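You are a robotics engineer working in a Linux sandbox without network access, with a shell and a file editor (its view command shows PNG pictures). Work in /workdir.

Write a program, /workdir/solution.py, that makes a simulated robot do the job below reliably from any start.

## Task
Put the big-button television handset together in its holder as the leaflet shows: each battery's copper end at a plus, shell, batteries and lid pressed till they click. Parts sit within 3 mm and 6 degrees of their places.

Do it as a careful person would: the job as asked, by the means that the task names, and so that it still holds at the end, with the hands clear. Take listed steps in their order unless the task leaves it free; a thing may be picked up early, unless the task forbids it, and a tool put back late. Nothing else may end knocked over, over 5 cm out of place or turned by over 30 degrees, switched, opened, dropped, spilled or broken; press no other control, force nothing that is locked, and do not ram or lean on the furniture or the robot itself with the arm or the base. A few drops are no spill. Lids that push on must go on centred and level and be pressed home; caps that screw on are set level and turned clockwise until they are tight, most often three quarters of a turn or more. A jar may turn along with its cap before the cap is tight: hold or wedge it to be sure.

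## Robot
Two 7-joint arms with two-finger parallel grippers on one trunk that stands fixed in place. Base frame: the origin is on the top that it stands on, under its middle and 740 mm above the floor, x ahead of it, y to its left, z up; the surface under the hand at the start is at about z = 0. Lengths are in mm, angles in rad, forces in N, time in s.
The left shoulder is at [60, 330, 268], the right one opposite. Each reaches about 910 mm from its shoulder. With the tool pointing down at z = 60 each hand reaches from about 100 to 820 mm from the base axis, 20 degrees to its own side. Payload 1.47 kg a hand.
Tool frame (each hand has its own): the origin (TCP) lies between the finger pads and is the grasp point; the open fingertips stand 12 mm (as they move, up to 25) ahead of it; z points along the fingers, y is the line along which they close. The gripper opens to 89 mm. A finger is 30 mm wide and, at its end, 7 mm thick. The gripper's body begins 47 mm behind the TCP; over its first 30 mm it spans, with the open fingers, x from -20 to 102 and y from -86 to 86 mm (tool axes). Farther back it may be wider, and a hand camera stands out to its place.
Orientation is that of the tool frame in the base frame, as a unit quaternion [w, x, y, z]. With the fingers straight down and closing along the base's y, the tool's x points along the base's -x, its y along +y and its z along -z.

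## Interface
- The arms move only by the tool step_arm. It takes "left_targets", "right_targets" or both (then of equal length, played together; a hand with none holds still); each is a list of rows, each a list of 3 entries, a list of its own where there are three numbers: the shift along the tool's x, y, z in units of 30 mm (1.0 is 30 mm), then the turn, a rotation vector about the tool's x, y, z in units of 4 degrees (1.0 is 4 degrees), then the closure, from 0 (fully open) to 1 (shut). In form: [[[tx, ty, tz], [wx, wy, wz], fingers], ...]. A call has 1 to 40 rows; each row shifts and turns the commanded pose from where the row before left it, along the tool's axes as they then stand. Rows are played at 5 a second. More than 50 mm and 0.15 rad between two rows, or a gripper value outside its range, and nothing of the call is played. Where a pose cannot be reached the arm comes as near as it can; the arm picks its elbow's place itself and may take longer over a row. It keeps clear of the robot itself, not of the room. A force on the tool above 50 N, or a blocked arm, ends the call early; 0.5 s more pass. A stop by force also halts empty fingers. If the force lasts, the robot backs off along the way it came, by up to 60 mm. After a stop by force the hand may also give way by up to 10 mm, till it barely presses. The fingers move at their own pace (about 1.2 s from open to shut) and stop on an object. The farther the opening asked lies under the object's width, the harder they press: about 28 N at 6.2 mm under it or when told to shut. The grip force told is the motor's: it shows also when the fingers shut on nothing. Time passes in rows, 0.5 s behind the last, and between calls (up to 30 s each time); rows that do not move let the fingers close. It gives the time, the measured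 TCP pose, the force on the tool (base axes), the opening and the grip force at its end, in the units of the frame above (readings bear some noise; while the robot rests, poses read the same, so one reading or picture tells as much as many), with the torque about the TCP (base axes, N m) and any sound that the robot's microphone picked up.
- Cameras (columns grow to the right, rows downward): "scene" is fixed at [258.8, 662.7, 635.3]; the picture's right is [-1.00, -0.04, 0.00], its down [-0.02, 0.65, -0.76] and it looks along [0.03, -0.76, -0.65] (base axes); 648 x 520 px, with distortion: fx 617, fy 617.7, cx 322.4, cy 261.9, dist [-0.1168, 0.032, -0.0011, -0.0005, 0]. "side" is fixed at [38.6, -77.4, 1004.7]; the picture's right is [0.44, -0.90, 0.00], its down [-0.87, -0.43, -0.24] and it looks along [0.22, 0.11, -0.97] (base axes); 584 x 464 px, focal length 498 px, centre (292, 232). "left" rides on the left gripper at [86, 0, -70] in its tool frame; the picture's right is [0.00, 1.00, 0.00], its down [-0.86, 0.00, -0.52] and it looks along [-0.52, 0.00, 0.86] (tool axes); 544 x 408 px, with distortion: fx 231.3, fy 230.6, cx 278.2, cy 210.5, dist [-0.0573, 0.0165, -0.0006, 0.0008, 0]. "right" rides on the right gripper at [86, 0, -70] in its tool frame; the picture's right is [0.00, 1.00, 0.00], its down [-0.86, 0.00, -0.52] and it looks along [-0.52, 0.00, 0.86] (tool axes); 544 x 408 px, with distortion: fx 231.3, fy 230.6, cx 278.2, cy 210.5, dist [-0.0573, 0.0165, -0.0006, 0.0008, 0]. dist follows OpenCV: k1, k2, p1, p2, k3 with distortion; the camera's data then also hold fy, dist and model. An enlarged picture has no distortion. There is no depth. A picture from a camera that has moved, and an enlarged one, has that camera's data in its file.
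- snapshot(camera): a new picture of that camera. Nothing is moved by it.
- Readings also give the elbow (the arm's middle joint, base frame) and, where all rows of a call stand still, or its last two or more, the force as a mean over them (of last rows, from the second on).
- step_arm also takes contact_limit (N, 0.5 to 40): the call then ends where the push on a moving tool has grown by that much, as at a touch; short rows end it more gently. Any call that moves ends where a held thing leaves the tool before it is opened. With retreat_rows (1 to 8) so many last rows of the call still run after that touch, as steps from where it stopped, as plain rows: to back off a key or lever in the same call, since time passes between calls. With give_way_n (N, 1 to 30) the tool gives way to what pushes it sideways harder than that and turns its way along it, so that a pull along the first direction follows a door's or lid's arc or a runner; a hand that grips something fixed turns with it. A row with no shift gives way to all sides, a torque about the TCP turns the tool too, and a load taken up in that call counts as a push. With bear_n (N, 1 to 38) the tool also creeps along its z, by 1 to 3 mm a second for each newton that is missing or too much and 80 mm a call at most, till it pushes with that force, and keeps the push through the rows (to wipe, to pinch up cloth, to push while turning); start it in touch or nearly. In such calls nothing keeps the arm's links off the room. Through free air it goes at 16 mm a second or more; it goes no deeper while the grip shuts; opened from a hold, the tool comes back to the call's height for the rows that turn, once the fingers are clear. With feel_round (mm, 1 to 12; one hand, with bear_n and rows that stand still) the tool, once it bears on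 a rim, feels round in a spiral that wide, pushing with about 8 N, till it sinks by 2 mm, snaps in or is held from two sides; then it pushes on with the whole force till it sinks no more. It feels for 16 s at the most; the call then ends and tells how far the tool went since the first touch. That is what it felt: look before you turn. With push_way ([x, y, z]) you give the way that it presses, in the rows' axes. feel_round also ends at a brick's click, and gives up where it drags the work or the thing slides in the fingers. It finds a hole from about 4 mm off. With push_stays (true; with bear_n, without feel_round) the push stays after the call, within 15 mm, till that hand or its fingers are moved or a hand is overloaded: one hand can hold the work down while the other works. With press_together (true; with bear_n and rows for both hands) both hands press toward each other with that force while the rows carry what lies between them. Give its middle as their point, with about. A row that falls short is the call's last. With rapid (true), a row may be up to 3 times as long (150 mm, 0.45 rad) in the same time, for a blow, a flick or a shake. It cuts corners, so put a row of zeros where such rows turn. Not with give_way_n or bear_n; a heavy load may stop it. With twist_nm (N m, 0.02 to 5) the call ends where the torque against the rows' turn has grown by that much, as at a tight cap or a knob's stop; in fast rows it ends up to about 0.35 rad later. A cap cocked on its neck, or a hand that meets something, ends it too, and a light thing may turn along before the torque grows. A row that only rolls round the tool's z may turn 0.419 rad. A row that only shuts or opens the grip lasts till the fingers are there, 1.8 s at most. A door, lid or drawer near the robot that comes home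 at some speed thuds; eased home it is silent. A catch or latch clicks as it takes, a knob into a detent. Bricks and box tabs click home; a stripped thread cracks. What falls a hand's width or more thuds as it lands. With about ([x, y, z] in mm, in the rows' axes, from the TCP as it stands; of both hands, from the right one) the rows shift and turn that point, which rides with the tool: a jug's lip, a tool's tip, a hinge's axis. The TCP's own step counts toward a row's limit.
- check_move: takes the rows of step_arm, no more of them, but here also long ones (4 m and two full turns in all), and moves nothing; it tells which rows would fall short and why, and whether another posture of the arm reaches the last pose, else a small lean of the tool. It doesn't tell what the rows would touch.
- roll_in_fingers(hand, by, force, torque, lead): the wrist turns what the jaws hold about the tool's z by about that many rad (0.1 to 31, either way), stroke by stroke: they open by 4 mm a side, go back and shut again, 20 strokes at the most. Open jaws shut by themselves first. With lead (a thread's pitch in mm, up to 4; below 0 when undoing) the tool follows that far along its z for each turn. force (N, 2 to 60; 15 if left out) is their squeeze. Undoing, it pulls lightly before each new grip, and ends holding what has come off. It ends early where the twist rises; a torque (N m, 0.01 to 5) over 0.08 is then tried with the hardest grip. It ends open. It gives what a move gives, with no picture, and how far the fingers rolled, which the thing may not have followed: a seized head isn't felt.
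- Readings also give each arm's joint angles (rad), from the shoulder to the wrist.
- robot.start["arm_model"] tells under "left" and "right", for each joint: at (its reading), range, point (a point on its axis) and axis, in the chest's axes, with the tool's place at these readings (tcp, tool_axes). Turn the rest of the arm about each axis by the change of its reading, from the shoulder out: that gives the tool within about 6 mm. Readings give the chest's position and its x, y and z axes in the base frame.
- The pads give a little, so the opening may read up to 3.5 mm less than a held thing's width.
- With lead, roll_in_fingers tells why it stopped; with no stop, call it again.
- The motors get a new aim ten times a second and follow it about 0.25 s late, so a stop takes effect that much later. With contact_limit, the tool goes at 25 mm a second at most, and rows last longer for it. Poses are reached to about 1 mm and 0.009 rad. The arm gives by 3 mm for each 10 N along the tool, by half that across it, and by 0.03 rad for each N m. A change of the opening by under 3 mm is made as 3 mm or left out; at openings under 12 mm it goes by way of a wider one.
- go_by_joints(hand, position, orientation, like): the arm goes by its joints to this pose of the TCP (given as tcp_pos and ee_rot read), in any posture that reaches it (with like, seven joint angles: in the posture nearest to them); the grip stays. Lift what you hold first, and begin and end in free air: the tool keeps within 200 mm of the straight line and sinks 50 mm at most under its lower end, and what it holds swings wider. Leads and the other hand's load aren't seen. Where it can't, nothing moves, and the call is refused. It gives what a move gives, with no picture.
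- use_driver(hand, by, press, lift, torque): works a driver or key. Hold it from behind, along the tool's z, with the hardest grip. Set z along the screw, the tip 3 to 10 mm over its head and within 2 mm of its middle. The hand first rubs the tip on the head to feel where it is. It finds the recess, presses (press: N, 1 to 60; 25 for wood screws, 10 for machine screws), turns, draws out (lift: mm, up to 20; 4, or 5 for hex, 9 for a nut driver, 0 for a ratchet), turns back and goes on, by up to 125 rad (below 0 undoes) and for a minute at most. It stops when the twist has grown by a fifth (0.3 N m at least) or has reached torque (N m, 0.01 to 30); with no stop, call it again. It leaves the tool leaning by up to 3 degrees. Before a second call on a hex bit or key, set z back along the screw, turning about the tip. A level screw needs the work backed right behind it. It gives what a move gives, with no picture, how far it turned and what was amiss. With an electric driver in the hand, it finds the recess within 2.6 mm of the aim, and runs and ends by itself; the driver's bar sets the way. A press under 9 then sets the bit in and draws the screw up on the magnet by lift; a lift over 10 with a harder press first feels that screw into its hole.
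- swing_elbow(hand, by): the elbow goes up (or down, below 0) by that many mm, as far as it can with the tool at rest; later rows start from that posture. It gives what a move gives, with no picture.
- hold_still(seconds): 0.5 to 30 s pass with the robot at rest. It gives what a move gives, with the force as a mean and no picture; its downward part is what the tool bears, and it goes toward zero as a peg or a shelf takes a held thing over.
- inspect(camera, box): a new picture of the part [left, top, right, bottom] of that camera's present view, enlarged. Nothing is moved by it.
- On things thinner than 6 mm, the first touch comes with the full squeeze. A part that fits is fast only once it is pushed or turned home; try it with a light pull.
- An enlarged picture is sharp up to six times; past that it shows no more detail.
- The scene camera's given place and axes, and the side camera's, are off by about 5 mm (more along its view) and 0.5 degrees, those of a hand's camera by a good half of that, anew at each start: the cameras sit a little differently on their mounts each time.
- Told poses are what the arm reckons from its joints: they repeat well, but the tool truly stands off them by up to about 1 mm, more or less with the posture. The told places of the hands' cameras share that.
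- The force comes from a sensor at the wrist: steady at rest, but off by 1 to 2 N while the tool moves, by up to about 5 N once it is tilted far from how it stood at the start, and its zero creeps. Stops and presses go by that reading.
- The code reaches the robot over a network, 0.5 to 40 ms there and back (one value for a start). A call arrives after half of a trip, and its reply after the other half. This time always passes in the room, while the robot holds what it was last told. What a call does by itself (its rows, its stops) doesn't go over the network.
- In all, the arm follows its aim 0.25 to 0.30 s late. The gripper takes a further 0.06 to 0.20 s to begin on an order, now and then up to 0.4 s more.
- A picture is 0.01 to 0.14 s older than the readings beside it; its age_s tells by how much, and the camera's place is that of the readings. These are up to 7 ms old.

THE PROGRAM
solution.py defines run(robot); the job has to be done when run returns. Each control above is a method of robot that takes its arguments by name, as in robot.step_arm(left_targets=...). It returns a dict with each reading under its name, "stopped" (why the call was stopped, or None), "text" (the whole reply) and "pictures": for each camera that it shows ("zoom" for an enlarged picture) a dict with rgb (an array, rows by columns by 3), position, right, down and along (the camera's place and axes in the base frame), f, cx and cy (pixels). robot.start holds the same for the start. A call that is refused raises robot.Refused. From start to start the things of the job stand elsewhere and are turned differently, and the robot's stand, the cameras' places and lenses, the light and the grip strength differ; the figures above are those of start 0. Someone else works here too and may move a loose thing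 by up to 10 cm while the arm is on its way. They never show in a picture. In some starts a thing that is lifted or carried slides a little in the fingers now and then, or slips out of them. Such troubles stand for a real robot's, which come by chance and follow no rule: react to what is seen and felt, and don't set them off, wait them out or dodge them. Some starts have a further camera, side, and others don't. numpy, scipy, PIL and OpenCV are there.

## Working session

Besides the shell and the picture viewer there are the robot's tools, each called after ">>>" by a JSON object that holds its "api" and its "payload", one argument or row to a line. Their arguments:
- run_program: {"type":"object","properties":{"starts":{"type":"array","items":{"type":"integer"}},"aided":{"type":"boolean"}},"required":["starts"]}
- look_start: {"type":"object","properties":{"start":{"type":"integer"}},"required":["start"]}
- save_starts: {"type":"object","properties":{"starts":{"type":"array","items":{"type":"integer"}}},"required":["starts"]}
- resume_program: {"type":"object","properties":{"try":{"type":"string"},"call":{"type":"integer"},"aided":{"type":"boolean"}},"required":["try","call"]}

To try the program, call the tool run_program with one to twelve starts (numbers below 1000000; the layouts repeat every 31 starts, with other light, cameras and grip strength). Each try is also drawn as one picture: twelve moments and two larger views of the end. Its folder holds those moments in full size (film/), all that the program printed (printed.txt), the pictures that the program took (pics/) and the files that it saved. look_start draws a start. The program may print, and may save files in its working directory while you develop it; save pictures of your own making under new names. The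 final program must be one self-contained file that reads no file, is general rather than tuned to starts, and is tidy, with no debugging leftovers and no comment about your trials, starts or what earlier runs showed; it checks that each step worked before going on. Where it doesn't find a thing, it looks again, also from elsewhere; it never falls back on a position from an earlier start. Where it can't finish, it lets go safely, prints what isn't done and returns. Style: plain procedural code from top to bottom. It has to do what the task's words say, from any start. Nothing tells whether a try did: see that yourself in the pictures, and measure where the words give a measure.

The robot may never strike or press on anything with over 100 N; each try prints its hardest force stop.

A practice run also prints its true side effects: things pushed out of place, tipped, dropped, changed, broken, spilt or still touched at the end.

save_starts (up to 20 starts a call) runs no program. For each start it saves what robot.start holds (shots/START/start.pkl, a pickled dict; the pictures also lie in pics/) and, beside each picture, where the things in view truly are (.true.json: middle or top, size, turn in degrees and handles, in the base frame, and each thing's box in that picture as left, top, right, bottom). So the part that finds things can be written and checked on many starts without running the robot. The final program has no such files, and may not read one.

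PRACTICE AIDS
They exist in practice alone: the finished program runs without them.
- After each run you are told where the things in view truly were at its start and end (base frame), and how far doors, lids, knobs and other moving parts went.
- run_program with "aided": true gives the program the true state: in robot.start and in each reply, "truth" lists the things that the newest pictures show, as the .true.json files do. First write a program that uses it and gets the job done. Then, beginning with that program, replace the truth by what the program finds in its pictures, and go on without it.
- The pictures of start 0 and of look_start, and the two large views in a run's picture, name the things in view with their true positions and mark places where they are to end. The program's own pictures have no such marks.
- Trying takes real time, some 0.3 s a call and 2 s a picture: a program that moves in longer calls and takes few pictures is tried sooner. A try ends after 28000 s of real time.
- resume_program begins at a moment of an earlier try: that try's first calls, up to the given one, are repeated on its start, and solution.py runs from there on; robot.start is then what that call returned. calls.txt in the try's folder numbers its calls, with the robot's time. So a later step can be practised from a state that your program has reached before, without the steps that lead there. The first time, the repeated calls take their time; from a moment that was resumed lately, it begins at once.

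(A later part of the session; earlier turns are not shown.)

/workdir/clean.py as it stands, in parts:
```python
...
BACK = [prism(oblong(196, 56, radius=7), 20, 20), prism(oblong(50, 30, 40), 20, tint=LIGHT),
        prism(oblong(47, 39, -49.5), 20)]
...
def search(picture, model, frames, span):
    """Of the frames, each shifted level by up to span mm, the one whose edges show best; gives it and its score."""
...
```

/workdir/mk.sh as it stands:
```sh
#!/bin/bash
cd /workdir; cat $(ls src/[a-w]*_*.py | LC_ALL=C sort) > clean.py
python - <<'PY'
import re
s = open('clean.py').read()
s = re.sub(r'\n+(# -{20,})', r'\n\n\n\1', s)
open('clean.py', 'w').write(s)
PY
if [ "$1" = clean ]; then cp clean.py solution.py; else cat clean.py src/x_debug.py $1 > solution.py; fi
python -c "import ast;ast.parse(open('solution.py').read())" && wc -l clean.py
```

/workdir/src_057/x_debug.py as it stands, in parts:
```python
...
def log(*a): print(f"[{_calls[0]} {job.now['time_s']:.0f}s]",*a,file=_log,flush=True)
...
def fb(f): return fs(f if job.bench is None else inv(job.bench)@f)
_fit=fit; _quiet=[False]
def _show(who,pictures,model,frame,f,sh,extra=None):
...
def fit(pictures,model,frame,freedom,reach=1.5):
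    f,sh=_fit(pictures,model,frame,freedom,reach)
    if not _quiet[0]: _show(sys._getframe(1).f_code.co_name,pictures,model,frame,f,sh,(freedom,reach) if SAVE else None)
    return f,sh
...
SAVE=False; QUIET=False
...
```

```bash
cd /workdir; cut -c1-200 runs/062_start135/log.txt | sed -n 1,190p
```

```text
[196 273s] hold l begin/run/run/<module> 0 (0.46,28.86,136.34 y90.18 t-0.1,0.1) F [ 0.  -0.2 -0.2] o 88.9 J1.3,-0.0,-0.4 {'seconds': 0.5}  
[197 273s] ==== plan circuit board left 90 (0, 0, 0)  (-28.33,103.29,11.97 y-4.49 t0.0,-0.0)
[198 274s] step l go/hover 3 (-2.32,-0.13,90.74 y90.18 t-0.2,0.1) F [ 0.1 -0.4  0.1] o 60.0 J1.3,0.0,-0.4   
[200 274s] fit#1 measure_base shell 0.84 (-0.67,0.42,0.02 y0.07 t0.0,0.0) d (-0.05,0.56,0.00 y0.06 t0.0,0.0)
[200 274s] fit#2 measure_base shell 0.84 (-0.67,0.42,0.02 y0.07 t0.0,0.0) d (-0.05,0.06,0.00 y0.06 t0.0,0.0)
[201 276s] step l go/hover 5 (-30.02,102.85,75.54 y85.48 t0.1,-0.2) F [-0.4 -0.5 -0.3] o 39.9 J1.1,0.2,-0.4   
[203 276s] fit#3 locate BOARD 0.92 (-27.64,103.74,12.01 y-4.45 t0.1,0.0) d (0.66,0.50,0.03 y0.04 t0.1,0.0)
[204 280s] step l creep/grasp 13 (-29.22,103.35,40.64 y85.48 t0.1,-0.2) F [ 0.1 -0.8 -0.3] o 33.8 J1.1,0.3,-0.4 {'contact_limit': 4}  
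[205 281s] step l set_opening/holding/gras 1 (-29.22,103.25,40.74 y85.48 t0.2,-0.1) F [ 0.  -0.8  0. ] o 20.1 J1.1,0.3,-0.4   
[206 283s] step l go/put_in 9 (-2.42,-0.43,66.24 y90.06 t0.2,0.1) F [ 0.3 -0.4 -0.4] o 20.1 J1.3,0.1,-0.4   
[208 283s] fit#4 sits_well BOARD 0.12 (-0.23,-0.98,42.61 y0.07 t-0.1,-0.2) d (0.24,-1.02,0.01 y0.00 t0.0,-0.0)
[208 283s] fit#5 <genexpr> BOARD 0.20 (-0.02,-1.73,39.57 y-0.02 t0.1,-0.2) d (0.45,-1.78,-0.04 y-0.08 t0.2,-0.0)
[208 283s] fit#6 <genexpr> BOARD 0.26 (-0.59,-0.62,36.60 y-0.11 t-0.4,-0.3) d (-0.12,-0.66,-0.00 y-0.17 t-0.3,-0.0)
[208 283s] fit#7 <genexpr> BOARD 0.72 (-0.60,1.87,33.62 y-0.02 t-0.1,-0.1) d (-0.12,1.83,0.03 y-0.09 t-0.0,0.1)
[208 283s] fit#8 <genexpr> BOARD 0.14 (-0.79,-0.79,30.60 y0.07 t-0.0,-0.2) d (-0.32,-0.83,0.00 y0.01 t0.1,0.0)
[208 283s] !!!! FAILED sits_well circuit board
[209 285s] step l set_opening/holding/set_ 1 (-2.52,-0.23,66.34 y90.06 t0.1,0.1) F [ 0.2 -0.3 -0.5] o 20.1 J1.3,0.1,-0.4   
[210 288s] step l go/set_down 13 (-182.69,-91.01,38.54 y85.48 t-0.1,-0.2) F [ 0.  -0.6 -0.4] o 20.1 J1.0,-0.6,-0.5   
[211 289s] step l set_opening/holding/set_ 1 (-182.69,-91.01,38.54 y85.48 t-0.1,-0.2) F [ 0.2 -0.7 -0.2] o 20.1 J1.0,-0.6,-0.5   
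[212 291s] step l creep/set_down 11 (-182.18,-90.31,29.74 y85.48 t-0.1,-0.5) F [ 0.3 -0.8 -0.3] o 20.1 J1.0,-0.5,-0.5 {'contact_limit': 4} stopped in row 7 (left hand): the force on the tool changed b
[213 292s] step l set_opening/let_go/set_d 1 (-182.08,-90.31,29.64 y85.48 t-0.2,0.0) F [ 0.4 -0.4 -0.1] o 28.1 J1.0,-0.5,-0.5   
[214 294s] step l slide/lift/let_go 4 (-181.98,-90.31,60.04 y85.48 t-0.3,0.0) F [ 0.4 -0.6 -0.5] o 28.1 J1.0,-0.7,-0.4   
[215 295s] swin l straighten/plan/pick_up 0 (-182.08,-90.21,59.84 y85.48 t-0.2,0.1) F [ 0.2 -0.3 -0.3] o 28.1 J0.9,-0.7,-0.3 {'hand': 'left', 'by': 300}  
[216 295s] ==== plan circuit board left 90 (0, 0, 0)  (-180.15,-89.90,0.00 y-4.45 t0.0,0.0)
[217 298s] step l go/hover 7 (-3.62,0.77,89.44 y89.95 t0.0,0.0) F [ 0.  -0.3 -0.2] o 60.0 J1.1,0.0,-0.2   
[219 298s] fit#9 measure_base shell 0.84 (-0.68,0.31,0.01 y0.06 t0.0,0.0) d (-0.02,-0.12,-0.01 y-0.01 t0.0,-0.0)
[219 298s] fit#10 measure_base shell 0.84 (-0.68,0.31,0.01 y0.06 t0.0,0.0) d (-0.02,-0.12,-0.01 y-0.01 t0.0,-0.0)
[220 301s] step l go/hover 7 (-181.58,-89.91,64.04 y85.59 t0.1,0.3) F [ 0.1 -0.6 -0.3] o 39.9 J0.9,-0.7,-0.3   
[222 301s] fit#11 locate BOARD 0.92 (-180.49,-89.86,-0.14 y-4.18 t-0.0,0.0) d (-0.34,0.02,-0.14 y0.27 t-0.0,0.0)
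[223 304s] step l creep/grasp 13 (-181.58,-89.71,28.54 y85.59 t0.2,0.3) F [ 0.5 -0.5 -0.2] o 33.8 J0.9,-0.5,-0.3 {'contact_limit': 4}  
[224 306s] step l set_opening/holding/gras 1 (-181.58,-89.81,28.54 y85.82 t0.1,0.3) F [ 0.4 -0.6  0. ] o 20.1 J0.9,-0.5,-0.3   
[225 309s] step l go/put_in 14 (-3.22,0.67,67.04 y90.29 t-0.0,0.1) F [ 0.2 -0.3 -0.7] o 20.1 J1.1,0.1,-0.2   
[227 309s] fit#12 sits_well BOARD 0.83 (-1.40,0.71,38.30 y0.50 t0.0,0.2) d (-0.12,-0.03,-0.06 y0.21 t0.1,0.2)
[227 309s] fit#13 <genexpr> BOARD 0.20 (-1.69,2.08,35.36 y0.33 t-0.1,0.0) d (-0.41,1.34,-0.00 y0.04 t0.0,0.0)
[227 309s] fit#14 <genexpr> BOARD 0.15 (-1.52,0.90,32.37 y0.14 t-0.2,0.0) d (-0.24,0.16,0.01 y-0.16 t-0.1,0.0)
[227 309s] fit#15 <genexpr> BOARD 0.12 (-1.09,1.03,29.37 y0.22 t-0.1,-0.0) d (0.19,0.29,0.01 y-0.07 t-0.0,-0.0)
[227 309s] fit#16 <genexpr> BOARD 0.10 (-1.20,1.04,26.37 y0.19 t-0.2,0.0) d (0.08,0.30,0.01 y-0.11 t-0.0,0.0)
[228 312s] step l creep/lower_in 8 (-2.62,0.77,55.64 y90.29 t-0.0,0.1) F [ 0.3 -0.3  0.2] o 20.1 J1.1,0.1,-0.2 {'contact_limit': 4} stopped in row 6 (left hand): the force on the tool changed by as mu
[229 318s] step l bear/lower_in 5 (-0.72,0.27,55.64 y88.69 t-0.1,0.0) F [-0.1 -0.1  0.2] o 20.1 J1.1,0.1,-0.2 {'bear_n': 6, 'feel_round': 3} stopped in row 5 (left hand): it sank and bears again, or i
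[231 318s] fit#17 seen_seated BOARD 0.84 (0.25,0.27,27.12 y-0.73 t0.4,-0.1) d (0.93,-0.03,0.11 y-0.79 t0.4,-0.2)
[232 319s] step l set_opening/let_go/put_i 1 (-0.72,0.27,55.54 y88.69 t-0.1,0.0) F [ 0.  -0.4 -0.6] o 28.1 J1.1,0.1,-0.2   
[233 321s] step l slide/lift/let_go 4 (-0.52,-0.13,85.64 y88.69 t-0.1,0.0) F [ 0.5 -0.8 -0.7] o 28.1 J1.1,0.0,-0.2   
[234 322s] step l go/hover 2 (-2.52,0.37,90.94 y89.95 t-0.1,-0.0) F [ 0.4 -0.7 -0.2] o 44.1 J1.1,0.0,-0.2   
[236 322s] fit#18 seen_seated BOARD 0.89 (0.75,0.31,26.92 y-0.48 t0.1,0.0) d (1.44,0.00,-0.08 y-0.55 t0.1,0.0)
[237 322s] ==== plan back shell left 180 (0, 0, 0)  (-30.03,-144.87,0.02 y22.05 t0.0,-0.0)
[238 326s] step l go/hover 13 (-0.82,-0.33,86.64 y180.00 t0.1,-0.2) F [ 0.2 -0.4 -0.5] o 60.0 J1.1,0.0,-0.2   
[240 326s] fit#19 measure_base shell 0.48 (0.28,-0.25,0.01 y-0.35 t0.0,0.0) d (0.96,-0.56,0.00 y-0.42 t-0.0,0.0)
[240 326s] fit#20 measure_base shell 0.44 (0.42,-0.19,0.01 y-0.29 t0.0,0.0) d (0.61,-0.49,0.00 y-0.35 t-0.0,0.0)
[241 328s] step l go/hover 6 (-30.44,-145.45,63.64 y-157.83 t0.1,-0.1) F [ 0.6 -0.6 -0.6] o 76.0 J1.2,-0.2,0.0   
[243 328s] fit#21 locate BACK 0.91 (-29.55,-144.69,-0.11 y22.02 t0.1,0.0) d (0.51,-0.01,-0.14 y-0.03 t0.1,0.0)
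[244 331s] step l creep/grasp 13 (-28.84,-145.05,29.14 y-157.83 t0.2,-0.1) F [ 0.3 -0.7 -0.6] o 69.9 J1.2,-0.1,0.0 {'contact_limit': 4}  
[245 333s] step l set_opening/holding/gras 1 (-28.74,-145.05,29.24 y-157.83 t0.2,-0.1) F [ 0.  -0.6 -0.7] o 55.9 J1.2,-0.1,0.0   
[246 336s] step l go/put_in 12 (0.58,-0.04,69.74 y179.43 t0.1,0.1) F [ 0.3 -0.5 -1.2] o 55.9 J1.1,0.1,-0.2   
[248 336s] fit#22 sits_well BACK 0.16 (-0.00,0.35,48.48 y-0.51 t0.1,-0.1) d (-0.00,0.41,-0.00 y0.06 t-0.0,-0.0)
[248 336s] fit#23 <genexpr> BACK 0.34 (1.42,0.04,45.49 y-0.65 t0.1,-0.1) d (1.42,0.12,-0.00 y-0.08 t0.0,0.0)
[248 336s] fit#24 <genexpr> BACK 0.30 (0.61,-0.09,42.49 y-0.56 t0.1,-0.1) d (0.62,-0.03,-0.00 y0.02 t-0.0,0.0)
[248 336s] fit#25 <genexpr> BACK 0.86 (-0.66,-0.61,39.52 y-0.67 t0.1,-0.1) d (-0.65,-0.56,0.03 y-0.10 t0.1,0.0)
[248 336s] fit#26 <genexpr> BACK 0.45 (-0.98,0.36,36.49 y-0.71 t0.1,-0.1) d (-0.98,0.41,0.00 y-0.14 t0.0,-0.0)
[248 336s] !!!! FAILED sits_well back shell
[249 338s] step l set_opening/holding/set_ 1 (0.58,-0.14,69.84 y179.43 t0.1,0.1) F [ 0.4 -0.4 -1.2] o 55.9 J1.1,0.1,-0.2   
[250 341s] step l go/set_down 11 (-39.96,-150.12,37.04 y-157.99 t0.2,0.0) F [ 0.3 -0.6 -0.9] o 55.9 J1.2,-0.1,0.0   
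[251 341s] step l set_opening/holding/set_ 1 (-39.76,-150.02,37.04 y-157.99 t0.2,0.0) F [ 0.2 -0.6 -0.8] o 55.9 J1.2,-0.1,0.0   
[252 343s] step l creep/set_down 12 (-38.46,-150.03,29.24 y-157.99 t0.2,0.0) F [ 0.6 -0.6 -0.3] o 55.9 J1.2,-0.1,0.0 {'contact_limit': 4} stopped in row 6 (left hand): the force on the tool changed by
[253 344s] step l set_opening/let_go/set_d 1 (-38.86,-149.92,29.14 y-157.99 t-0.2,0.4) F [ 0.3 -0.3 -0.6] o 64.2 J1.2,-0.1,0.0   
[254 346s] step l slide/lift/let_go 4 (-39.56,-150.12,58.94 y-157.99 t-0.2,0.4) F [ 0.2 -0.5 -0.8] o 64.2 J1.2,-0.2,0.0   
[255 346s] ==== plan back shell left 180 (0, 0, 0)  (-39.02,-150.26,0.00 y22.02 t0.0,0.0)
[256 348s] step l go/hover 6 (-0.12,-0.44,86.94 y179.83 t-0.0,-0.2) F [ 0.6 -0.3 -0.6] o 60.4 J1.1,0.0,-0.2   
[258 348s] fit#27 measure_base shell 0.47 (0.35,-0.15,0.01 y-0.34 t0.0,0.0) d (0.06,0.10,0.00 y0.02 t-0.0,0.0)
[258 348s] fit#28 measure_base shell 0.48 (0.27,-0.18,0.01 y-0.42 t0.0,0.0) d (0.49,0.07,0.00 y-0.07 t-0.0,0.0)
[259 350s] step l go/hover 6 (-39.36,-151.52,63.54 y-157.99 t-0.2,-0.0) F [-0.1 -0.4 -0.7] o 76.4 J1.2,-0.3,0.0   
[261 350s] fit#29 locate BACK 0.87 (-39.32,-150.22,-0.00 y21.92 t-0.0,0.0) d (-0.26,0.14,-0.00 y-0.10 t-0.0,0.0)
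[262 354s] step l creep/grasp 14 (-39.16,-150.52,27.84 y-157.99 t-0.2,-0.0) F [ 0.2 -0.7 -0.3] o 70.3 J1.2,-0.1,0.0 {'contact_limit': 4}  
[263 356s] step l set_opening/holding/gras 1 (-38.96,-150.42,28.04 y-157.99 t-0.2,-0.0) F [0.2 0.2 2.7] o 55.9 J1.2,-0.1,0.0   
[264 358s] step l go/put_in 12 (-8.61,-32.01,77.64 y-175.55 t0.0,-0.3) F [ 0.4 -0.3 -0.9] o 5.3 J1.1,-0.0,-0.2  stopped in row 9 (left hand): the held thing left the tool 
[264 358s] GO FAILED left (0.31,-0.16,68.86 y179.66 t0.0,-0.0) at (-8.61,-32.01,77.64 y-175.55 t0.0,-0.3) [ 1.13 -0.04 -0.15  2.57 -0.02  0.6  -0.5 ]
[265 360s] step l set_opening/holding/set_ 1 (-8.61,-32.11,77.54 y-175.55 t0.0,-0.3) F [ 0.5 -0.3 -0.8] o 0.0 J1.1,-0.0,-0.2   
[266 360s] step l set_opening/holding/set_ 1 (-8.61,-32.11,77.54 y-175.55 t0.0,-0.3) F [ 0.5 -0.4 -0.8] o 0.0 J1.1,-0.0,-0.2   
[267 362s] step l set_opening/let_go/set_d 1 (-8.61,-32.11,77.44 y-175.55 t0.0,-0.3) F [ 0.6 -0.4 -0.8] o 64.2 J1.1,-0.0,-0.2   
[268 364s] step l slide/lift/let_go 4 (-8.92,-32.31,107.84 y-175.55 t0.0,-0.3) F [ 0.6 -0.6 -0.4] o 64.2 J1.1,-0.1,-0.1   
[269 365s] step l go/hover 2 (0.08,0.06,86.54 y179.75 t-0.2,0.1) F [ 0.5 -0.7 -0.7] o 80.6 J1.1,0.0,-0.2   
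[271 365s] fit#30 seen_seated BACK 0.20 (1.59,-0.01,22.96 y-2.03 t0.1,0.0) d (1.24,0.15,-0.05 y-1.69 t0.1,0.0)
[271 365s] !!!! FAILED shows_seated back shell
[273 368s] step l go/look_down 14 (-11.06,-46.90,229.64 y89.95 t-0.1,-0.3) F [ 0.6 -0.4 -0.6] o 88.9 J1.3,-0.4,-0.2   
[275 368s] fit#31 identify* BACK 0.99 (-19.72,-75.57,-0.00 y-1.59 t0.0,0.0) d (0.12,-0.80,-0.04 y179.32 t0.0,0.0)
[277 374s] step l go/look_down 3 (-19.29,-57.58,167.84 y88.23 t0.2,0.3) F [ 0.6 -0.4 -0.4] o 88.9 J1.3,-0.3,-0.2   
[278 374s] fit#32 identify* BACK 0.99 (-19.87,-75.28,-0.03 y-1.57 t0.0,0.0) d (-0.16,0.29,-0.03 y0.02 t0.0,-0.0)
[279 374s] ==== plan back shell left 180 (0, 0, 0)  (-19.87,-75.28,-0.03 y-1.57 t0.0,0.0)
[280 383s] step l go/hover 13 (0.48,-0.04,86.34 y179.67 t-0.2,0.0) F [ 0.2 -0.5 -0.7] o 60.0 J1.1,0.0,-0.2   
[282 383s] fit#33 measure_base shell 0.47 (0.30,-0.15,0.01 y-0.35 t-0.0,0.0) d (-0.05,-0.00,0.00 y-0.01 t-0.0,0.0)
[282 383s] fit#34 measure_base shell 0.47 (-0.22,-0.16,0.01 y-0.43 t-0.0,0.0) d (-0.06,-0.01,0.00 y-0.10 t-0.0,-0.0)
[283 384s] step l go/hover 4 (-19.54,-75.38,62.94 y178.38 t-0.1,0.1) F [ 0.3 -0.5 -0.4] o 76.0 J1.1,-0.1,-0.1   
[285 384s] fit#35 locate BACK 0.89 (-19.48,-75.70,-0.09 y-1.64 t0.1,0.0) d (0.41,-0.41,-0.06 y-0.07 t0.1,-0.0)
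[286 387s] step l creep/grasp 14 (-18.94,-75.28,39.74 y178.38 t0.4,-0.2) F [ 0.3 -0.4  0. ] o 69.9 J1.1,-0.0,-0.1 {'contact_limit': 4} stopped in row 9 (left hand): the force on the tool changed by as
[286 387s] !!!! FAILED grasp back shell
[287 389s] step l slide/lift/let_go 4 (-19.64,-75.68,69.84 y178.38 t0.4,-0.2) F [ 0.6 -0.7 -0.9] o 69.9 J1.1,-0.1,-0.1   
[289 392s] step l go/look_down 16 (-19.47,-16.28,221.44 y-89.81 t-15.1,0.1) F [-0.1 -0.5 -0.6] o 88.9 J0.9,-0.2,-0.0   
[291 392s] fit#36 identify* BACK 0.81 (-19.95,-75.43,-0.04 y-1.68 t-0.0,0.0) d (-0.26,1.01,-0.08 y179.50 t-0.0,0.0)
[293 398s] step l go/look_down 3 (-19.98,-54.48,167.34 y-91.70 t-15.3,-0.3) F [ 0.6 -0.4 -0.3] o 88.9 J0.9,-0.2,0.0   
[294 398s] fit#37 identify* BACK 0.84 (-20.04,-75.26,-0.05 y-1.67 t-0.0,0.0) d (-0.10,0.17,-0.02 y0.02 t-0.0,-0.0)
[295 398s] ==== plan back shell left 180 (35, 11, 0)  (-20.04,-75.26,-0.05 y-1.67 t-0.0,0.0)
[296 407s] step l go/hover 14 (-0.22,0.06,86.14 y179.51 t-0.2,0.0) F [ 0.7 -0.4 -0.9] o 60.0 J0.9,0.0,0.0   
[298 407s] fit#38 measure_base shell 0.45 (0.43,-0.16,0.02 y-0.40 t-0.0,0.0) d (0.13,-0.01,0.00 y-0.05 t-0.0,0.0)
[298 407s] fit#39 measure_base shell 0.45 (-0.21,-0.14,0.02 y-0.44 t-0.0,0.0) d (-0.01,0.01,0.00 y-0.10 t-0.0,0.0)
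[299 409s] step l go/hover 7 (-23.34,-74.77,74.64 y178.53 t34.9,0.1) F [ 0.5  0.  -0.7] o 76.0 J1.4,-0.2,-0.4   
[301 409s] fit#40 locate BACK 0.88 (-19.29,-75.95,0.07 y-1.63 t0.0,0.0) d (0.78,-0.67,0.12 y0.04 t0.0,-0.0)
[302 412s] step l creep/grasp 13 (-26.04,-76.06,45.44 y178.58 t34.9,-0.1) F [ 0.8 -0.5  0.7] o 69.9 J1.4,-0.1,-0.4 {'contact_limit': 4} stopped in row 11 (left hand): the force on the tool changed by 
[302 412s] !!!! FAILED grasp back shell
[303 414s] step l slide/lift/let_go 4 (-26.74,-76.16,74.84 y178.53 t34.9,0.1) F [ 0.6 -0.4 -1.1] o 69.9 J1.4,-0.2,-0.4   
[305 419s] step l go/look_down 23 (-19.27,-16.78,221.44 y-90.17 t-15.1,0.0) F [ 0.6  0.  -0.6] o 88.9 J0.3,-0.2,0.5   
[307 419s] fit#41 identify* BACK 0.81 (-20.05,-75.19,-0.04 y-1.67 t-0.0,0.0) d (-0.20,1.09,-0.08 y179.40 t-0.0,0.0)
[309 424s] step l go/look_down 3 (-19.78,-53.78,166.74 y-91.77 t-14.8,0.1) F [ 0.4 -0.6 -0.7] o 88.9 J0.3,-0.2,0.5   
[310 424s] fit#42 identify* BACK 0.83 (-19.94,-75.55,-0.06 y-1.68 t-0.0,0.0) d (0.13,-0.36,-0.02 y-0.01 t-0.0,-0.0)
[311 424s] ==== plan back shell left 180 (22, 11, 0)  (-19.94,-75.55,-0.06 y-1.68 t-0.0,0.0)
[312 432s] step l go/hover 14 (0.48,0.36,86.44 y179.43 t0.3,-0.0) F [ 0.6 -0.4 -0.9] o 60.0 J0.4,0.0,0.5   
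[314 432s] fit#43 measure_base shell 0.45 (0.19,-0.13,0.02 y-0.38 t-0.0,0.0) d (-0.24,0.03,0.00 y0.02 t-0.0,0.0)
[314 432s] fit#44 measure_base shell 0.46 (-0.54,-0.14,0.02 y-0.46 t-0.0,0.0) d (0.03,0.01,0.00 y-0.06 t-0.0,-0.0)
[315 434s] step l go/hover 5 (-17.64,-76.19,70.14 y178.44 t21.8,-0.0) F [ 0.6 -0.3 -0.7] o 76.0 J0.7,-0.2,0.4   
[317 434s] fit#45 locate BACK 0.90 (-19.43,-75.64,0.09 y-1.62 t0.0,0.0) d (0.51,-0.07,0.15 y0.06 t0.0,-0.0)
[318 437s] step l creep/grasp 14 (-20.34,-75.48,43.94 y178.37 t21.7,-0.1) F [-0.3 -0.7  1.2] o 69.9 J0.7,-0.1,0.4 {'contact_limit': 4} stopped in row 11 (left hand): the force on the tool changed by a
[318 437s] !!!! FAILED grasp back shell
[319 439s] step l slide/lift/let_go 4 (-21.14,-75.48,73.54 y178.42 t22.2,0.1) F [ 1.2 -0.5 -0.6] o 69.9 J0.7,-0.2,0.4   
[321 443s] step l go/look_down 19 (-19.77,-16.68,221.44 y-90.15 t-14.9,0.1) F [ 1.  -0.3 -0.8] o 88.9 J-0.1,-0.2,0.8   
[323 443s] fit#46 identify* BACK 0.81 (-20.24,-75.12,-0.04 y-1.64 t-0.0,0.0) d (-0.11,0.94,-0.08 y179.65 t-0.0,0.0)
[325 449s] swin l straighten/go/look_down 0 (-19.87,-16.68,221.24 y-90.15 t-14.9,0.1) F [ 0.7 -0.5 -0.5] o 88.9 J0.4,-0.2,0.4 {'hand': 'left', 'by': 300}  
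[326 450s] step l go/look_down 3 (-20.18,-54.18,167.14 y-91.43 t-14.9,0.1) F [ 0.7 -0.5 -0.5] o 88.9 J0.5,-0.2,0.4   
[327 450s] fit#47 identify* BACK 0.83 (-19.94,-75.20,-0.07 y-1.68 t0.0,0.0) d (0.30,-0.07,-0.03 y-0.04 t0.0,0.0)
[328 457s] step l set_opening/touch/drag 1 (-20.18,-54.08,166.94 y-91.77 t-15.1,0.1) F [ 0.6 -0.5 -0.6] o 0.0 J0.5,-0.2,0.4   
[329 460s] step l go/touch 15 (-69.24,-73.54,78.84 y178.21 t0.2,-0.0) F [ 0.6 -0.6 -0.7] o 0.0 J0.7,-0.3,0.3   
[330 464s] step l creep/touch/drag 15 (-69.14,-73.94,38.44 y178.21 t0.0,0.0) F [ 0.7 -0.4 -0.5] o 0.0 J0.7,-0.1,0.3 {'contact_limit': 4} stopped in row 14 (left hand): the force on the tool changed by
[331 468s] step l drag/assemble 17 (-86.52,-104.09,38.24 y178.13 t0.2,-0.2) F [ 1.8 -1.5  4.3] o 0.0 J0.7,-0.2,0.3 {'bear_n': 4, 'give_way_n': 8}  
[332 469s] step l slide/lift/drag 4 (-86.73,-104.99,66.44 y178.21 t0.1,-0.1) F [ 0.7 -0.5 -1.1] o 0.0 J0.8,-0.4,0.3   
[334 473s] step l go/look_down 16 (-29.01,-30.25,221.44 y-89.83 t-15.2,-0.0) F [ 0.7 -0.5 -0.9] o 88.5 J0.4,-0.2,0.4   
[336 473s] fit#48 identify* BACK 0.91 (-35.01,-101.61,-0.06 y-0.23 t0.0,0.0) d (-0.92,2.10,-0.10 y178.88 t0.0,0.0)
[338 478s] step l go/look_down 3 (-36.05,-79.73,167.14 y-89.95 t-15.1,-0.1) F [ 0.7 -0.5 -0.5] o 88.5 J0.4,-0.3,0.5   
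[339 478s] fit#49 identify* BACK 0.96 (-34.94,-101.53,-0.08 y-0.30 t0.0,0.0) d (0.07,0.09,-0.03 y-0.06 t-0.0,-0.0)
[340 478s] ==== plan back shell left 180 (0, -11, 0)  (-34.94,-101.53,-0.08 y-0.30 t0.0,0.0)
[341 486s] step l go/hover 15 (-0.12,0.06,86.84 y179.43 t-0.1,0.1) F [ 0.8 -0.2 -0.8] o 59.7 J0.5,0.0,0.4   
[343 486s] fit#50 measure_base shell 0.51 (0.30,-0.06,0.02 y-0.40 t-0.0,0.0) d (0.12,0.07,0.00 y-0.02 t-0.0,0.0)
[343 486s] fit#51 measure_base shell 0.51 (0.30,-0.06,0.02 y-0.40 t-0.0,0.0) d (0.12,0.07,0.00 y-0.02 t-0.0,0.0)
[344 488s] step l go/hover 5 (-45.42,-101.81,63.64 y179.51 t-0.2,0.1) F [ 0.3 -0.6 -1.5] o 75.6 J0.6,-0.2,0.5   
[346 488s] fit#52 locate BACK 0.89 (-34.71,-101.60,-0.10 y-0.24 t0.1,0.0) d (0.23,-0.07,-0.01 y0.06 t0.1,-0.0)
[347 492s] step l creep/grasp 14 (-45.32,-101.41,28.04 y180.00 t0.3,0.3) F [ 0.9 -0.8 -0.8] o 69.5 J0.6,-0.1,0.6 {'contact_limit': 4}  
[348 494s] step l set_opening/holding/gras 1 (-45.22,-101.31,28.24 y180.00 t0.3,0.3) F [ 0.4 -0.4  1. ] o 55.9 J0.6,-0.1,0.6   
[349 495s] step l set_opening/holding/set_ 1 (-45.22,-101.31,28.34 y180.00 t0.3,0.3) F [ 0.9 -0.7 -0.9] o 55.9 J0.6,-0.1,0.6   
[350 498s] step l go/set_down 7 (-51.04,-109.19,42.94 y179.83 t-0.1,-0.2) F [ 0.6 -0.5 -1.9] o 55.9 J0.6,-0.2,0.6   
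[351 499s] step l set_opening/holding/set_ 1 (-51.04,-109.29,42.94 y179.75 t-0.1,-0.2) F [ 0.6 -0.4 -1.9] o 55.9 J0.6,-0.2,0.6   
[352 501s] step l creep/set_down 11 (-50.04,-108.99,28.64 y179.75 t0.2,-0.2) F [ 0.5 -0.3 -0.9] o 55.9 J0.6,-0.1,0.6 {'contact_limit': 4} stopped in row 10 (left hand): the force on the tool changed b
[353 503s] step l set_opening/let_go/set_d 1 (-51.24,-108.79,28.54 y179.75 t0.2,-0.2) F [ 0.5 -0.2 -1. ] o 64.2 J0.6,-0.1,0.6   
[354 504s] step l slide/lift/let_go 4 (-50.64,-109.29,58.44 y179.75 t0.2,-0.2) F [ 0.4 -0.3 -1.1] o 64.2 J0.6,-0.2,0.5   
[355 504s] ==== plan back shell left 180 (0, 0, 0)  (-39.59,-109.03,0.00 y-0.24 t0.0,0.0)
[356 506s] step l go/hover 5 (0.87,-1.34,86.24 y179.67 t-0.3,0.0) F [ 0.7  0.  -1. ] o 60.4 J0.5,0.0,0.5   
[358 506s] fit#53 measure_base shell 0.48 (0.30,0.05,0.02 y-0.34 t-0.0,0.0) d (-0.00,0.11,0.00 y0.06 t-0.0,0.0)
[358 506s] fit#54 measure_base shell 0.48 (0.22,0.03,0.02 y-0.38 t-0.0,0.0) d (0.42,0.09,0.00 y0.02 t-0.0,0.0)
[359 509s] step l go/hover 5 (-39.34,-109.12,63.84 y179.67 t-0.3,0.0) F [ 0.4 -0.2 -0.9] o 76.4 J0.6,-0.2,0.6   
[361 509s] fit#55 locate BACK 0.91 (-40.39,-109.87,-0.08 y-0.23 t0.1,0.0) d (-0.79,-0.84,-0.08 y0.00 t0.1,0.0)
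[362 512s] step l creep/grasp 13 (-40.74,-110.02,28.64 y179.67 t0.2,0.2) F [ 0.6 -0.1 -0.6] o 70.3 J0.6,-0.1,0.6 {'contact_limit': 4}  
[363 514s] step l set_opening/holding/gras 1 (-40.64,-109.92,28.94 y179.67 t0.3,0.2) F [ 0.  -0.4  1.3] o 55.9 J0.6,-0.1,0.6   
[364 517s] step l go/put_in 10 (0.08,-0.24,69.64 y179.67 t-0.2,-0.3) F [ 0.7 -0.5 -1.7] o 55.9 J0.5,0.1,0.5   
[366 517s] fit#56 sits_well BACK 0.86 (0.33,-0.79,40.89 y-0.32 t-0.1,0.4) d (0.11,-0.72,-0.02 y0.01 t0.0,0.0)
[366 517s] fit#57 <genexpr> BACK 0.43 (-0.43,-0.06,37.92 y-0.27 t-0.1,0.3) d (-0.66,0.01,-0.00 y0.06 t0.1,0.0)
[366 517s] fit#58 <genexpr> BACK 0.35 (-1.24,0.52,34.93 y-0.34 t-0.2,0.3) d (-1.47,0.59,0.01 y-0.01 t0.0,-0.0)
[366 517s] fit#59 <genexpr> BACK 0.00 (1.35,0.00,31.91 y-0.34 t-0.2,0.3) d (1.12,0.08,0.00 y-0.01 t-0.0,-0.0)
[366 517s] fit#60 <genexpr> BACK 0.00 (-0.62,-0.24,28.92 y-0.29 t-0.2,0.3) d (-0.84,-0.17,-0.00 y0.04 t0.0,0.0)
[367 519s] step l creep/lower_in 12 (0.08,0.06,55.14 y179.75 t-0.2,-0.2) F [ 1.1 -0.3 -1.2] o 55.9 J0.5,0.1,0.5 {'contact_limit': 4} stopped in row 8 (left hand): the force on the tool changed by as m
[368 536s] step l bear/lower_in 5 (-1.72,-0.73,53.24 y179.67 t0.2,-0.7) F [ 5.3 -8.1  4. ] o 55.9 J0.4,0.1,0.5 {'bear_n': 6, 'feel_round': 3}  {'the left tool went since the first touch': [-1.3, 2.6, 
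[370 536s] fit#61 seen_seated BACK 0.57 (-2.04,-1.52,23.27 y-0.64 t-0.1,0.0) d (-2.34,-1.58,0.24 y-0.30 t-0.1,0.0)
[371 538s] step l set_opening/let_go/put_i 1 (-1.32,-0.43,53.34 y179.67 t0.2,-0.7) F [ 0.7 -0.4 -1. ] o 63.8 J0.4,0.1,0.5   
[372 540s] step l slide/lift/let_go 4 (-6.34,-4.82,78.24 y179.67 t0.2,-0.2) F [ 0.9  0.  -0.8] o 63.8 J0.4,0.0,0.5   
[373 541s] step l go/hover 2 (0.78,1.06,87.14 y179.67 t-0.3,0.2) F [ 0.7 -0.4 -0.9] o 80.6 J0.4,0.0,0.5   
[375 541s] fit#62 seen_seated BACK 0.89 (-1.03,-1.10,23.31 y-0.24 t-0.2,0.1) d (-1.33,-1.15,0.29 y0.10 t-0.2,0.1)
[376 543s] step l set_opening/touch/press_ 1 (0.38,0.96,86.94 y179.51 t-0.3,0.2) F [ 0.6 -0.3 -0.9] o 0.0 J0.4,0.0,0.5   
[377 544s] step l go/touch 2 (-1.43,-1.53,111.34 y179.67 t-0.2,-0.2) F [ 0.9 -0.6 -1.1] o 0.0 J0.4,-0.0,0.5   
[378 547s] step l creep/touch/press_home 15 (-0.52,-0.83,68.84 y179.67 t-0.2,-0.2) F [1.1 0.1 0. ] o 0.0 J0.4,0.1,0.5 {'contact_limit': 4} stopped in row 14 (left hand): the force on the tool changed 
[379 549s] step l bear/press_home/assemble 8 (0.48,0.26,68.54 y179.67 t-0.0,-0.2) F [-0.3  2.2 12. ] o 0.0 J0.4,0.1,0.5 {'bear_n': 12}  
[380 552s] step l bear/press_home/assemble 8 (0.78,0.46,67.54 y179.67 t-0.1,-0.2) F [-2.8  4.8 19.8] o 0.0 J0.4,0.1,0.5 {'bear_n': 22}  {'heard': 'snap'}
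[381 553s] step l slide/lift/press_home 4 (-1.63,-1.73,88.24 y179.67 t-0.0,-0.2) F [ 1.  -0.6 -0.8] o 0.0 J0.4,0.0,0.5   
[383 557s] step l go/look_down 16 (-48.48,-19.20,113.54 y-89.95 t-15.1,-0.1) F [ 0.9  0.  -0.8] o 88.5 J0.4,-0.1,0.4   
[384 557s] fit#63 measure_base BACK 0.89 (0.54,0.25,23.02 y-0.25 t-0.0,0.0) d (0.23,0.20,0.00 y0.09 t-0.0,0.0)
[384 557s] fit#64 measure_base BACK 0.89 (0.54,0.25,23.02 y-0.25 t-0.0,0.0) d (0.23,0.20,0.00 y0.09 t-0.0,0.0)
[385 557s] plus 0.3588481
[385 557s] plus -0.30421972
[386 557s] ==== plan first battery left 180 (0, 0, 0)  (136.70,-130.34,5.28 y-103.37 t-0.0,-0.0)
[387 561s] step l go/hover 15 (-48.84,-6.89,94.24 y179.83 t-0.1,0.1) F [ 0.5 -0.4 -0.8] o 59.7 J0.5,-0.1,0.4   
[388 561s] fit#65 measure_base BACK 0.93 (1.11,-0.00,23.02 y-0.23 t-0.0,0.0) d (0.58,-0.25,0.00 y0.02 t-0.0,-0.0)
[388 561s] fit#66 measure_base BACK 0.93 (1.12,-0.04,23.03 y-0.26 t-0.0,0.0) d (0.08,0.22,0.00 y-0.01 t-0.0,-0.0)
[389 564s] step l go/hover 15 (136.30,-130.03,61.44 y76.62 t0.3,-0.0) F [ 0.6 -0.4 -1.1] o 30.4 J0.7,0.3,0.6   
[390 564s] fit#67 locate BATTERY 0.81 (136.51,-130.44,5.30 y-103.27 t0.0,0.0) d (0.14,-0.16,0.02 y0.10 t0.0,-0.0)
[391 568s] step l creep/grasp 14 (137.30,-129.83,27.04 y76.74 t-0.1,0.0) F [ 0.4 -0.3 -0.6] o 17.5 J0.8,0.4,0.5 {'contact_limit': 4}  
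[392 569s] step l set_opening/holding/gras 1 (137.30,-129.83,26.94 y76.74 t-0.1,0.0) F [ 0.5 -0.5 -0.5] o 10.3 J0.8,0.4,0.5   
[393 570s] swin l straighten/go/put_in 0 (137.30,-129.63,27.04 y76.74 t-0.2,0.0) F [ 0.7 -0.2 -1. ] o 10.3 J1.0,0.4,0.3 {'hand': 'left', 'by': 300}  
```

```bash
cd /workdir; python - <<'E'
import re,glob
for f in sorted(glob.glob('runs/05[4-9]*/log.txt')+glob.glob('runs/06*/log.txt')+glob.glob('runs/04[0-5]*/log.txt')):
    L=open(f).read().split('\n')
    for i,l in enumerate(L):
        m=re.search(r'sits_well BACK ([\d.]+) \((.*?) t.*d \((.*?) t',l)
        if m:
            c=next((x for x in L[i+1:i+7] if 'creep/lower_in' in x),None)
            if not c: continue
            b=[x for x in L[i+1:i+8] if 'bear/lower_in' in x]
            mb=[re.search(r'shell ([\d.]+) \((.*?) t',x) for x in L[max(0,i-9):i] if 'measure_base' in x]
            fin=next((re.search(r'BACK [\d.]+ \((.*?) t',x)[1] for x in L[i+1:i+26] if 'measure_base BACK' in x),'-')
            print(f[5:-8].ljust(13),m[1],'seen',m[2].ljust(27),'z',re.search(r'\(.*?,.*?,([\d.]+) ',c)[1],'FEEL' if b else '    ','base',' / '.join(x[1]+' '+x[2] for x in mb if x),'fin',fin)
E
```

```text
040_start63   0.90 seen -0.86,-0.11,39.70 y0.55     z 54.90 FEEL base 0.50 -0.57,-0.68,-0.02 y0.43 / 0.43 -3.13,-0.69,-0.02 y0.45 fin -1.44,-0.80,22.98 y0.30
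040_start67   0.93 seen -2.18,-0.34,41.04 y-0.21    z 53.71      base 0.56 -0.95,-0.22,0.03 y-0.17 / 0.56 -0.94,-0.22,0.03 y-0.17 fin -0.73,0.35,23.03 y-0.15
040_start70   0.80 seen -1.25,-0.68,40.88 y-0.16    z 55.43 FEEL base 0.49 -0.27,-0.64,-0.01 y-0.01 / 0.53 0.42,-0.65,-0.00 y0.00 fin 0.55,-0.82,22.99 y-0.21
040_start74   0.81 seen -0.30,-0.37,40.17 y-0.37    z 52.58      base 0.47 0.15,-0.64,0.02 y-0.06 / 0.48 -1.81,-0.63,0.02 y-0.07 fin 0.51,-0.13,23.02 y0.04
040_start75   0.71 seen -0.42,0.22,40.85 y-0.18     z 53.25      base 0.40 -0.05,0.11,0.02 y-0.03 / 0.44 -1.59,0.11,0.02 y-0.08 fin 0.25,0.06,23.02 y-0.13
040_start79   0.93 seen 1.09,-1.18,40.63 y-0.51     z 53.14      base 0.43 0.26,-0.05,-0.02 y-0.13 / 0.43 0.26,-0.05,-0.02 y-0.13 fin 0.58,-0.15,22.98 y-0.21
040_start83   0.93 seen -1.78,0.61,40.24 y0.10      z 55.62 FEEL base 0.42 -1.18,0.59,0.02 y0.07 / 0.42 -1.21,0.58,0.02 y0.07 fin 1.02,0.64,23.02 y0.06
040_start86   0.78 seen 1.11,-0.76,40.69 y-0.03     z 52.53      base 0.50 -0.57,-0.46,0.07 y-0.07 / 0.50 -0.57,-0.46,0.07 y-0.07 fin 0.26,-0.63,23.07 y-0.05
041_start64   0.79 seen 0.15,0.45,41.10 y-0.20      z 55.91 FEEL base 0.46 -0.58,-0.02,0.03 y0.13 / 0.47 -1.79,-0.14,0.03 y-0.03 fin 0.27,0.84,23.03 y0.04
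041_start90   0.94 seen -1.37,0.31,40.74 y-0.19     z 52.65      base 0.51 0.00,-0.30,-0.03 y-0.46 / 0.50 0.02,-0.31,-0.03 y-0.46 fin -
041_start90   0.94 seen -0.27,1.01,41.00 y-0.36     z 55.95 FEEL base 0.48 -0.56,0.66,-0.04 y-0.03 / 0.48 -0.56,0.66,-0.04 y-0.03 fin -0.23,0.19,22.96 y-0.08
043_start65   0.92 seen 0.86,0.41,40.29 y-0.04      z 55.35 FEEL base 0.53 0.64,0.20,-0.01 y-0.17 / 0.44 0.04,-0.25,-0.01 y0.20 fin -0.23,-0.42,22.99 y-0.06
043_start72   0.81 seen 0.46,-1.53,41.06 y0.44      z 53.19      base 0.47 0.03,-1.15,-0.03 y0.40 / 0.48 -0.11,-1.14,-0.03 y0.39 fin 1.22,-0.63,22.97 y0.40
043_start88   0.89 seen -0.86,-0.66,40.66 y-0.05    z 52.56      base 0.50 -0.33,-0.54,-0.01 y-0.04 / 0.52 -0.41,-0.53,-0.01 y-0.05 fin 0.87,0.17,22.99 y-0.06
045_start105  0.71 seen -0.05,1.84,40.51 y0.06      z 54.35 FEEL base 0.48 -0.37,0.78,0.00 y0.00 / 0.51 0.24,0.75,0.00 y0.03 fin 0.75,0.32,23.00 y-0.10
045_start123  0.79 seen -0.22,-2.12,40.95 y0.21     z 55.66 FEEL base 0.54 -0.24,-1.29,0.01 y0.15 / 0.54 -0.37,-1.29,0.01 y0.15 fin 1.56,-0.69,23.01 y-0.01
054_start100  0.92 seen 0.04,-0.08,41.27 y0.23      z 52.63      base 0.53 0.16,0.56,-0.02 y-0.15 / 0.52 -1.26,0.55,-0.02 y-0.13 fin 0.09,0.27,22.98 y-0.05
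054_start102  0.88 seen -0.06,-1.02,40.39 y0.04     z 53.09      base 0.49 0.04,-1.00,0.03 y0.16 / 0.47 -0.73,-1.06,0.02 y0.07 fin -0.91,0.28,23.02 y0.03
054_start103  0.82 seen 0.07,1.53,40.51 y-0.13      z 56.03 FEEL base 0.49 0.47,1.21,0.01 y-0.02 / 0.48 -1.88,1.23,0.01 y-0.01 fin -0.15,0.84,23.01 y0.01
054_start104  0.82 seen -0.69,0.52,40.70 y-0.15     z 52.62      base 0.47 0.28,0.47,-0.01 y-0.26 / 0.46 0.30,0.52,-0.01 y-0.22 fin 0.53,0.20,22.99 y-0.03
054_start108  0.77 seen 0.21,-0.24,40.83 y0.19      z 53.12      base 0.47 0.58,0.41,-0.03 y-0.03 / 0.44 -1.41,0.40,-0.03 y-0.07 fin 0.85,0.43,22.97 y0.21
054_start109  0.92 seen 1.80,0.33,40.57 y-0.49      z 53.05      base 0.44 0.26,0.02,0.01 y-0.43 / 0.41 -1.67,0.21,0.01 y-0.28 fin -
054_start109  0.90 seen 0.13,1.49,41.03 y-0.23      z 52.95      base 0.51 -0.26,0.62,0.01 y-0.03 / 0.51 -0.26,0.62,0.01 y-0.03 fin -0.20,0.21,23.00 y0.27
054_start111  0.92 seen 0.84,1.21,40.15 y-0.15      z 53.00      base 0.50 0.20,0.37,-0.00 y-0.02 / 0.47 -0.10,0.02,0.00 y0.30 fin -0.23,0.15,23.00 y-0.04
054_start112  0.94 seen 2.44,-0.93,41.09 y0.23      z 55.61 FEEL base 0.53 1.01,-0.70,0.03 y0.01 / 0.50 -0.51,-0.69,0.03 y0.02 fin 0.13,0.69,23.03 y-0.06
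054_start113  0.88 seen -2.04,-0.69,41.06 y-0.14    z 53.05      base 0.48 -0.76,-0.25,-0.01 y-0.32 / 0.44 -1.40,-0.23,-0.01 y-0.32 fin -0.60,0.17,22.98 y-0.20
055_start107  0.91 seen 0.69,0.68,41.11 y0.09       z 56.63 FEEL base 0.53 0.33,0.45,0.01 y0.08 / 0.53 0.33,0.45,0.01 y0.08 fin 0.60,1.14,23.01 y0.39
057_start115  0.93 seen -0.27,0.41,40.48 y-0.07     z 55.42 FEEL base 0.47 0.23,-0.51,-0.01 y-0.03 / 0.49 -1.79,-0.51,-0.01 y-0.02 fin 0.58,-0.33,22.99 y0.06
057_start116  0.93 seen -0.47,-0.41,40.65 y-0.26    z 55.89 FEEL base 0.36 -1.46,0.05,0.04 y0.11 / 0.39 -0.98,0.29,0.04 y-0.08 fin 0.41,0.52,23.04 y0.41
057_start119  0.74 seen -0.32,-0.30,40.54 y-0.08    z 55.82 FEEL base 0.40 0.33,-0.22,-0.02 y0.04 / 0.43 -2.02,-0.17,-0.02 y0.11 fin 0.58,-0.05,22.97 y0.33
057_start120  0.95 seen 0.28,0.93,40.64 y-0.32      z 53.13      base 0.52 0.27,0.71,-0.01 y-0.04 / 0.46 -0.46,0.37,-0.01 y0.25 fin -0.26,0.67,22.99 y0.09
057_start121  0.93 seen 0.44,0.14,40.16 y0.10       z 57.08 FEEL base 0.52 0.18,-0.54,-0.01 y-0.08 / 0.51 0.25,-0.52,-0.01 y-0.10 fin -0.37,0.40,22.99 y-0.16
057_start122  0.83 seen 0.16,1.01,41.65 y-0.20      z 57.27 FEEL base 0.49 0.12,1.02,-0.03 y-0.18 / 0.49 0.12,1.02,-0.03 y-0.18 fin -0.21,0.52,22.97 y-0.15
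057_start124  0.90 seen -0.22,-0.10,40.65 y-0.05    z 53.07      base 0.48 -0.27,-0.28,-0.01 y-0.10 / 0.48 -0.28,-0.28,-0.01 y-0.11 fin -0.91,0.70,22.99 y-0.00
057_start126  0.83 seen 1.39,0.41,41.22 y0.35       z 56.26 FEEL base 0.55 0.86,0.71,0.01 y-0.07 / 0.55 0.86,0.71,0.01 y-0.07 fin -0.10,-0.43,23.00 y0.03
057_start127  0.91 seen 0.08,0.99,40.90 y0.10       z 53.00      base 0.53 0.38,0.41,0.02 y0.06 / 0.53 0.38,0.41,0.02 y0.06 fin -0.60,0.34,23.01 y-0.01
057_start128  0.35 seen -0.06,1.78,41.47 y-0.34     z 55.73 FEEL base 0.51 -0.67,1.61,-0.01 y0.02 / 0.51 -0.68,1.61,-0.01 y0.02 fin -
057_start128  0.89 seen -0.73,0.12,40.07 y-0.06     z 54.13 FEEL base 0.48 -0.28,0.25,-0.01 y0.05 / 0.49 -0.26,0.25,-0.01 y0.05 fin 0.93,1.46,22.99 y0.25
061_start124  0.89 seen -0.48,0.98,40.69 y0.30      z 52.98      base 0.50 -0.03,0.51,-0.00 y0.09 / 0.49 -0.18,0.48,-0.00 y0.12 fin -0.75,0.53,23.00 y0.17
061_start128  0.72 seen 0.25,0.36,41.09 y0.53       z 53.75 FEEL base 0.48 -0.48,0.21,0.01 y0.60 / 0.48 -0.48,0.20,0.01 y0.60 fin 1.05,0.99,23.01 y0.10
061_start135  0.75 seen -1.33,0.25,40.95 y0.09      z 57.34 FEEL base 0.48 -0.34,0.30,0.01 y0.16 / 0.44 -1.98,0.08,0.01 y-0.02 fin 1.13,0.77,23.01 y0.29
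062_start135  0.86 seen 0.33,-0.79,40.89 y-0.32     z 55.14 FEEL base 0.48 0.30,0.05,0.02 y-0.34 / 0.48 0.22,0.03,0.02 y-0.38 fin 0.54,0.25,23.02 y-0.25
```

```bash
cd /workdir; python - <<'E'
s=open('src/x_debug.py').read()
s=s.replace("    if not _quiet[0]: _show(sys._getframe(1).f_code.co_name,pictures,model,frame,f,sh,(freedom,reach) if SAVE else None)","    if sys._getframe(1).f_code.co_name=='<genexpr>' and sys._getframe(2).f_code.co_name=='sits_well': _slid.append(round(sh,2)); len(_slid)==4 and (log('slid',_slid),_slid.clear())\n    elif not _quiet[0]: _show(sys._getframe(1).f_code.co_name,pictures,model,frame,f,sh,(freedom,reach) if SAVE else None)")
s=s.replace("_fit=fit; _quiet=[False]","_fit=fit; _quiet=[False]; _slid=[]")
open('src/x_debug.py','w').write(s)
E
./mk.sh
```

```text
1320 clean.py
```

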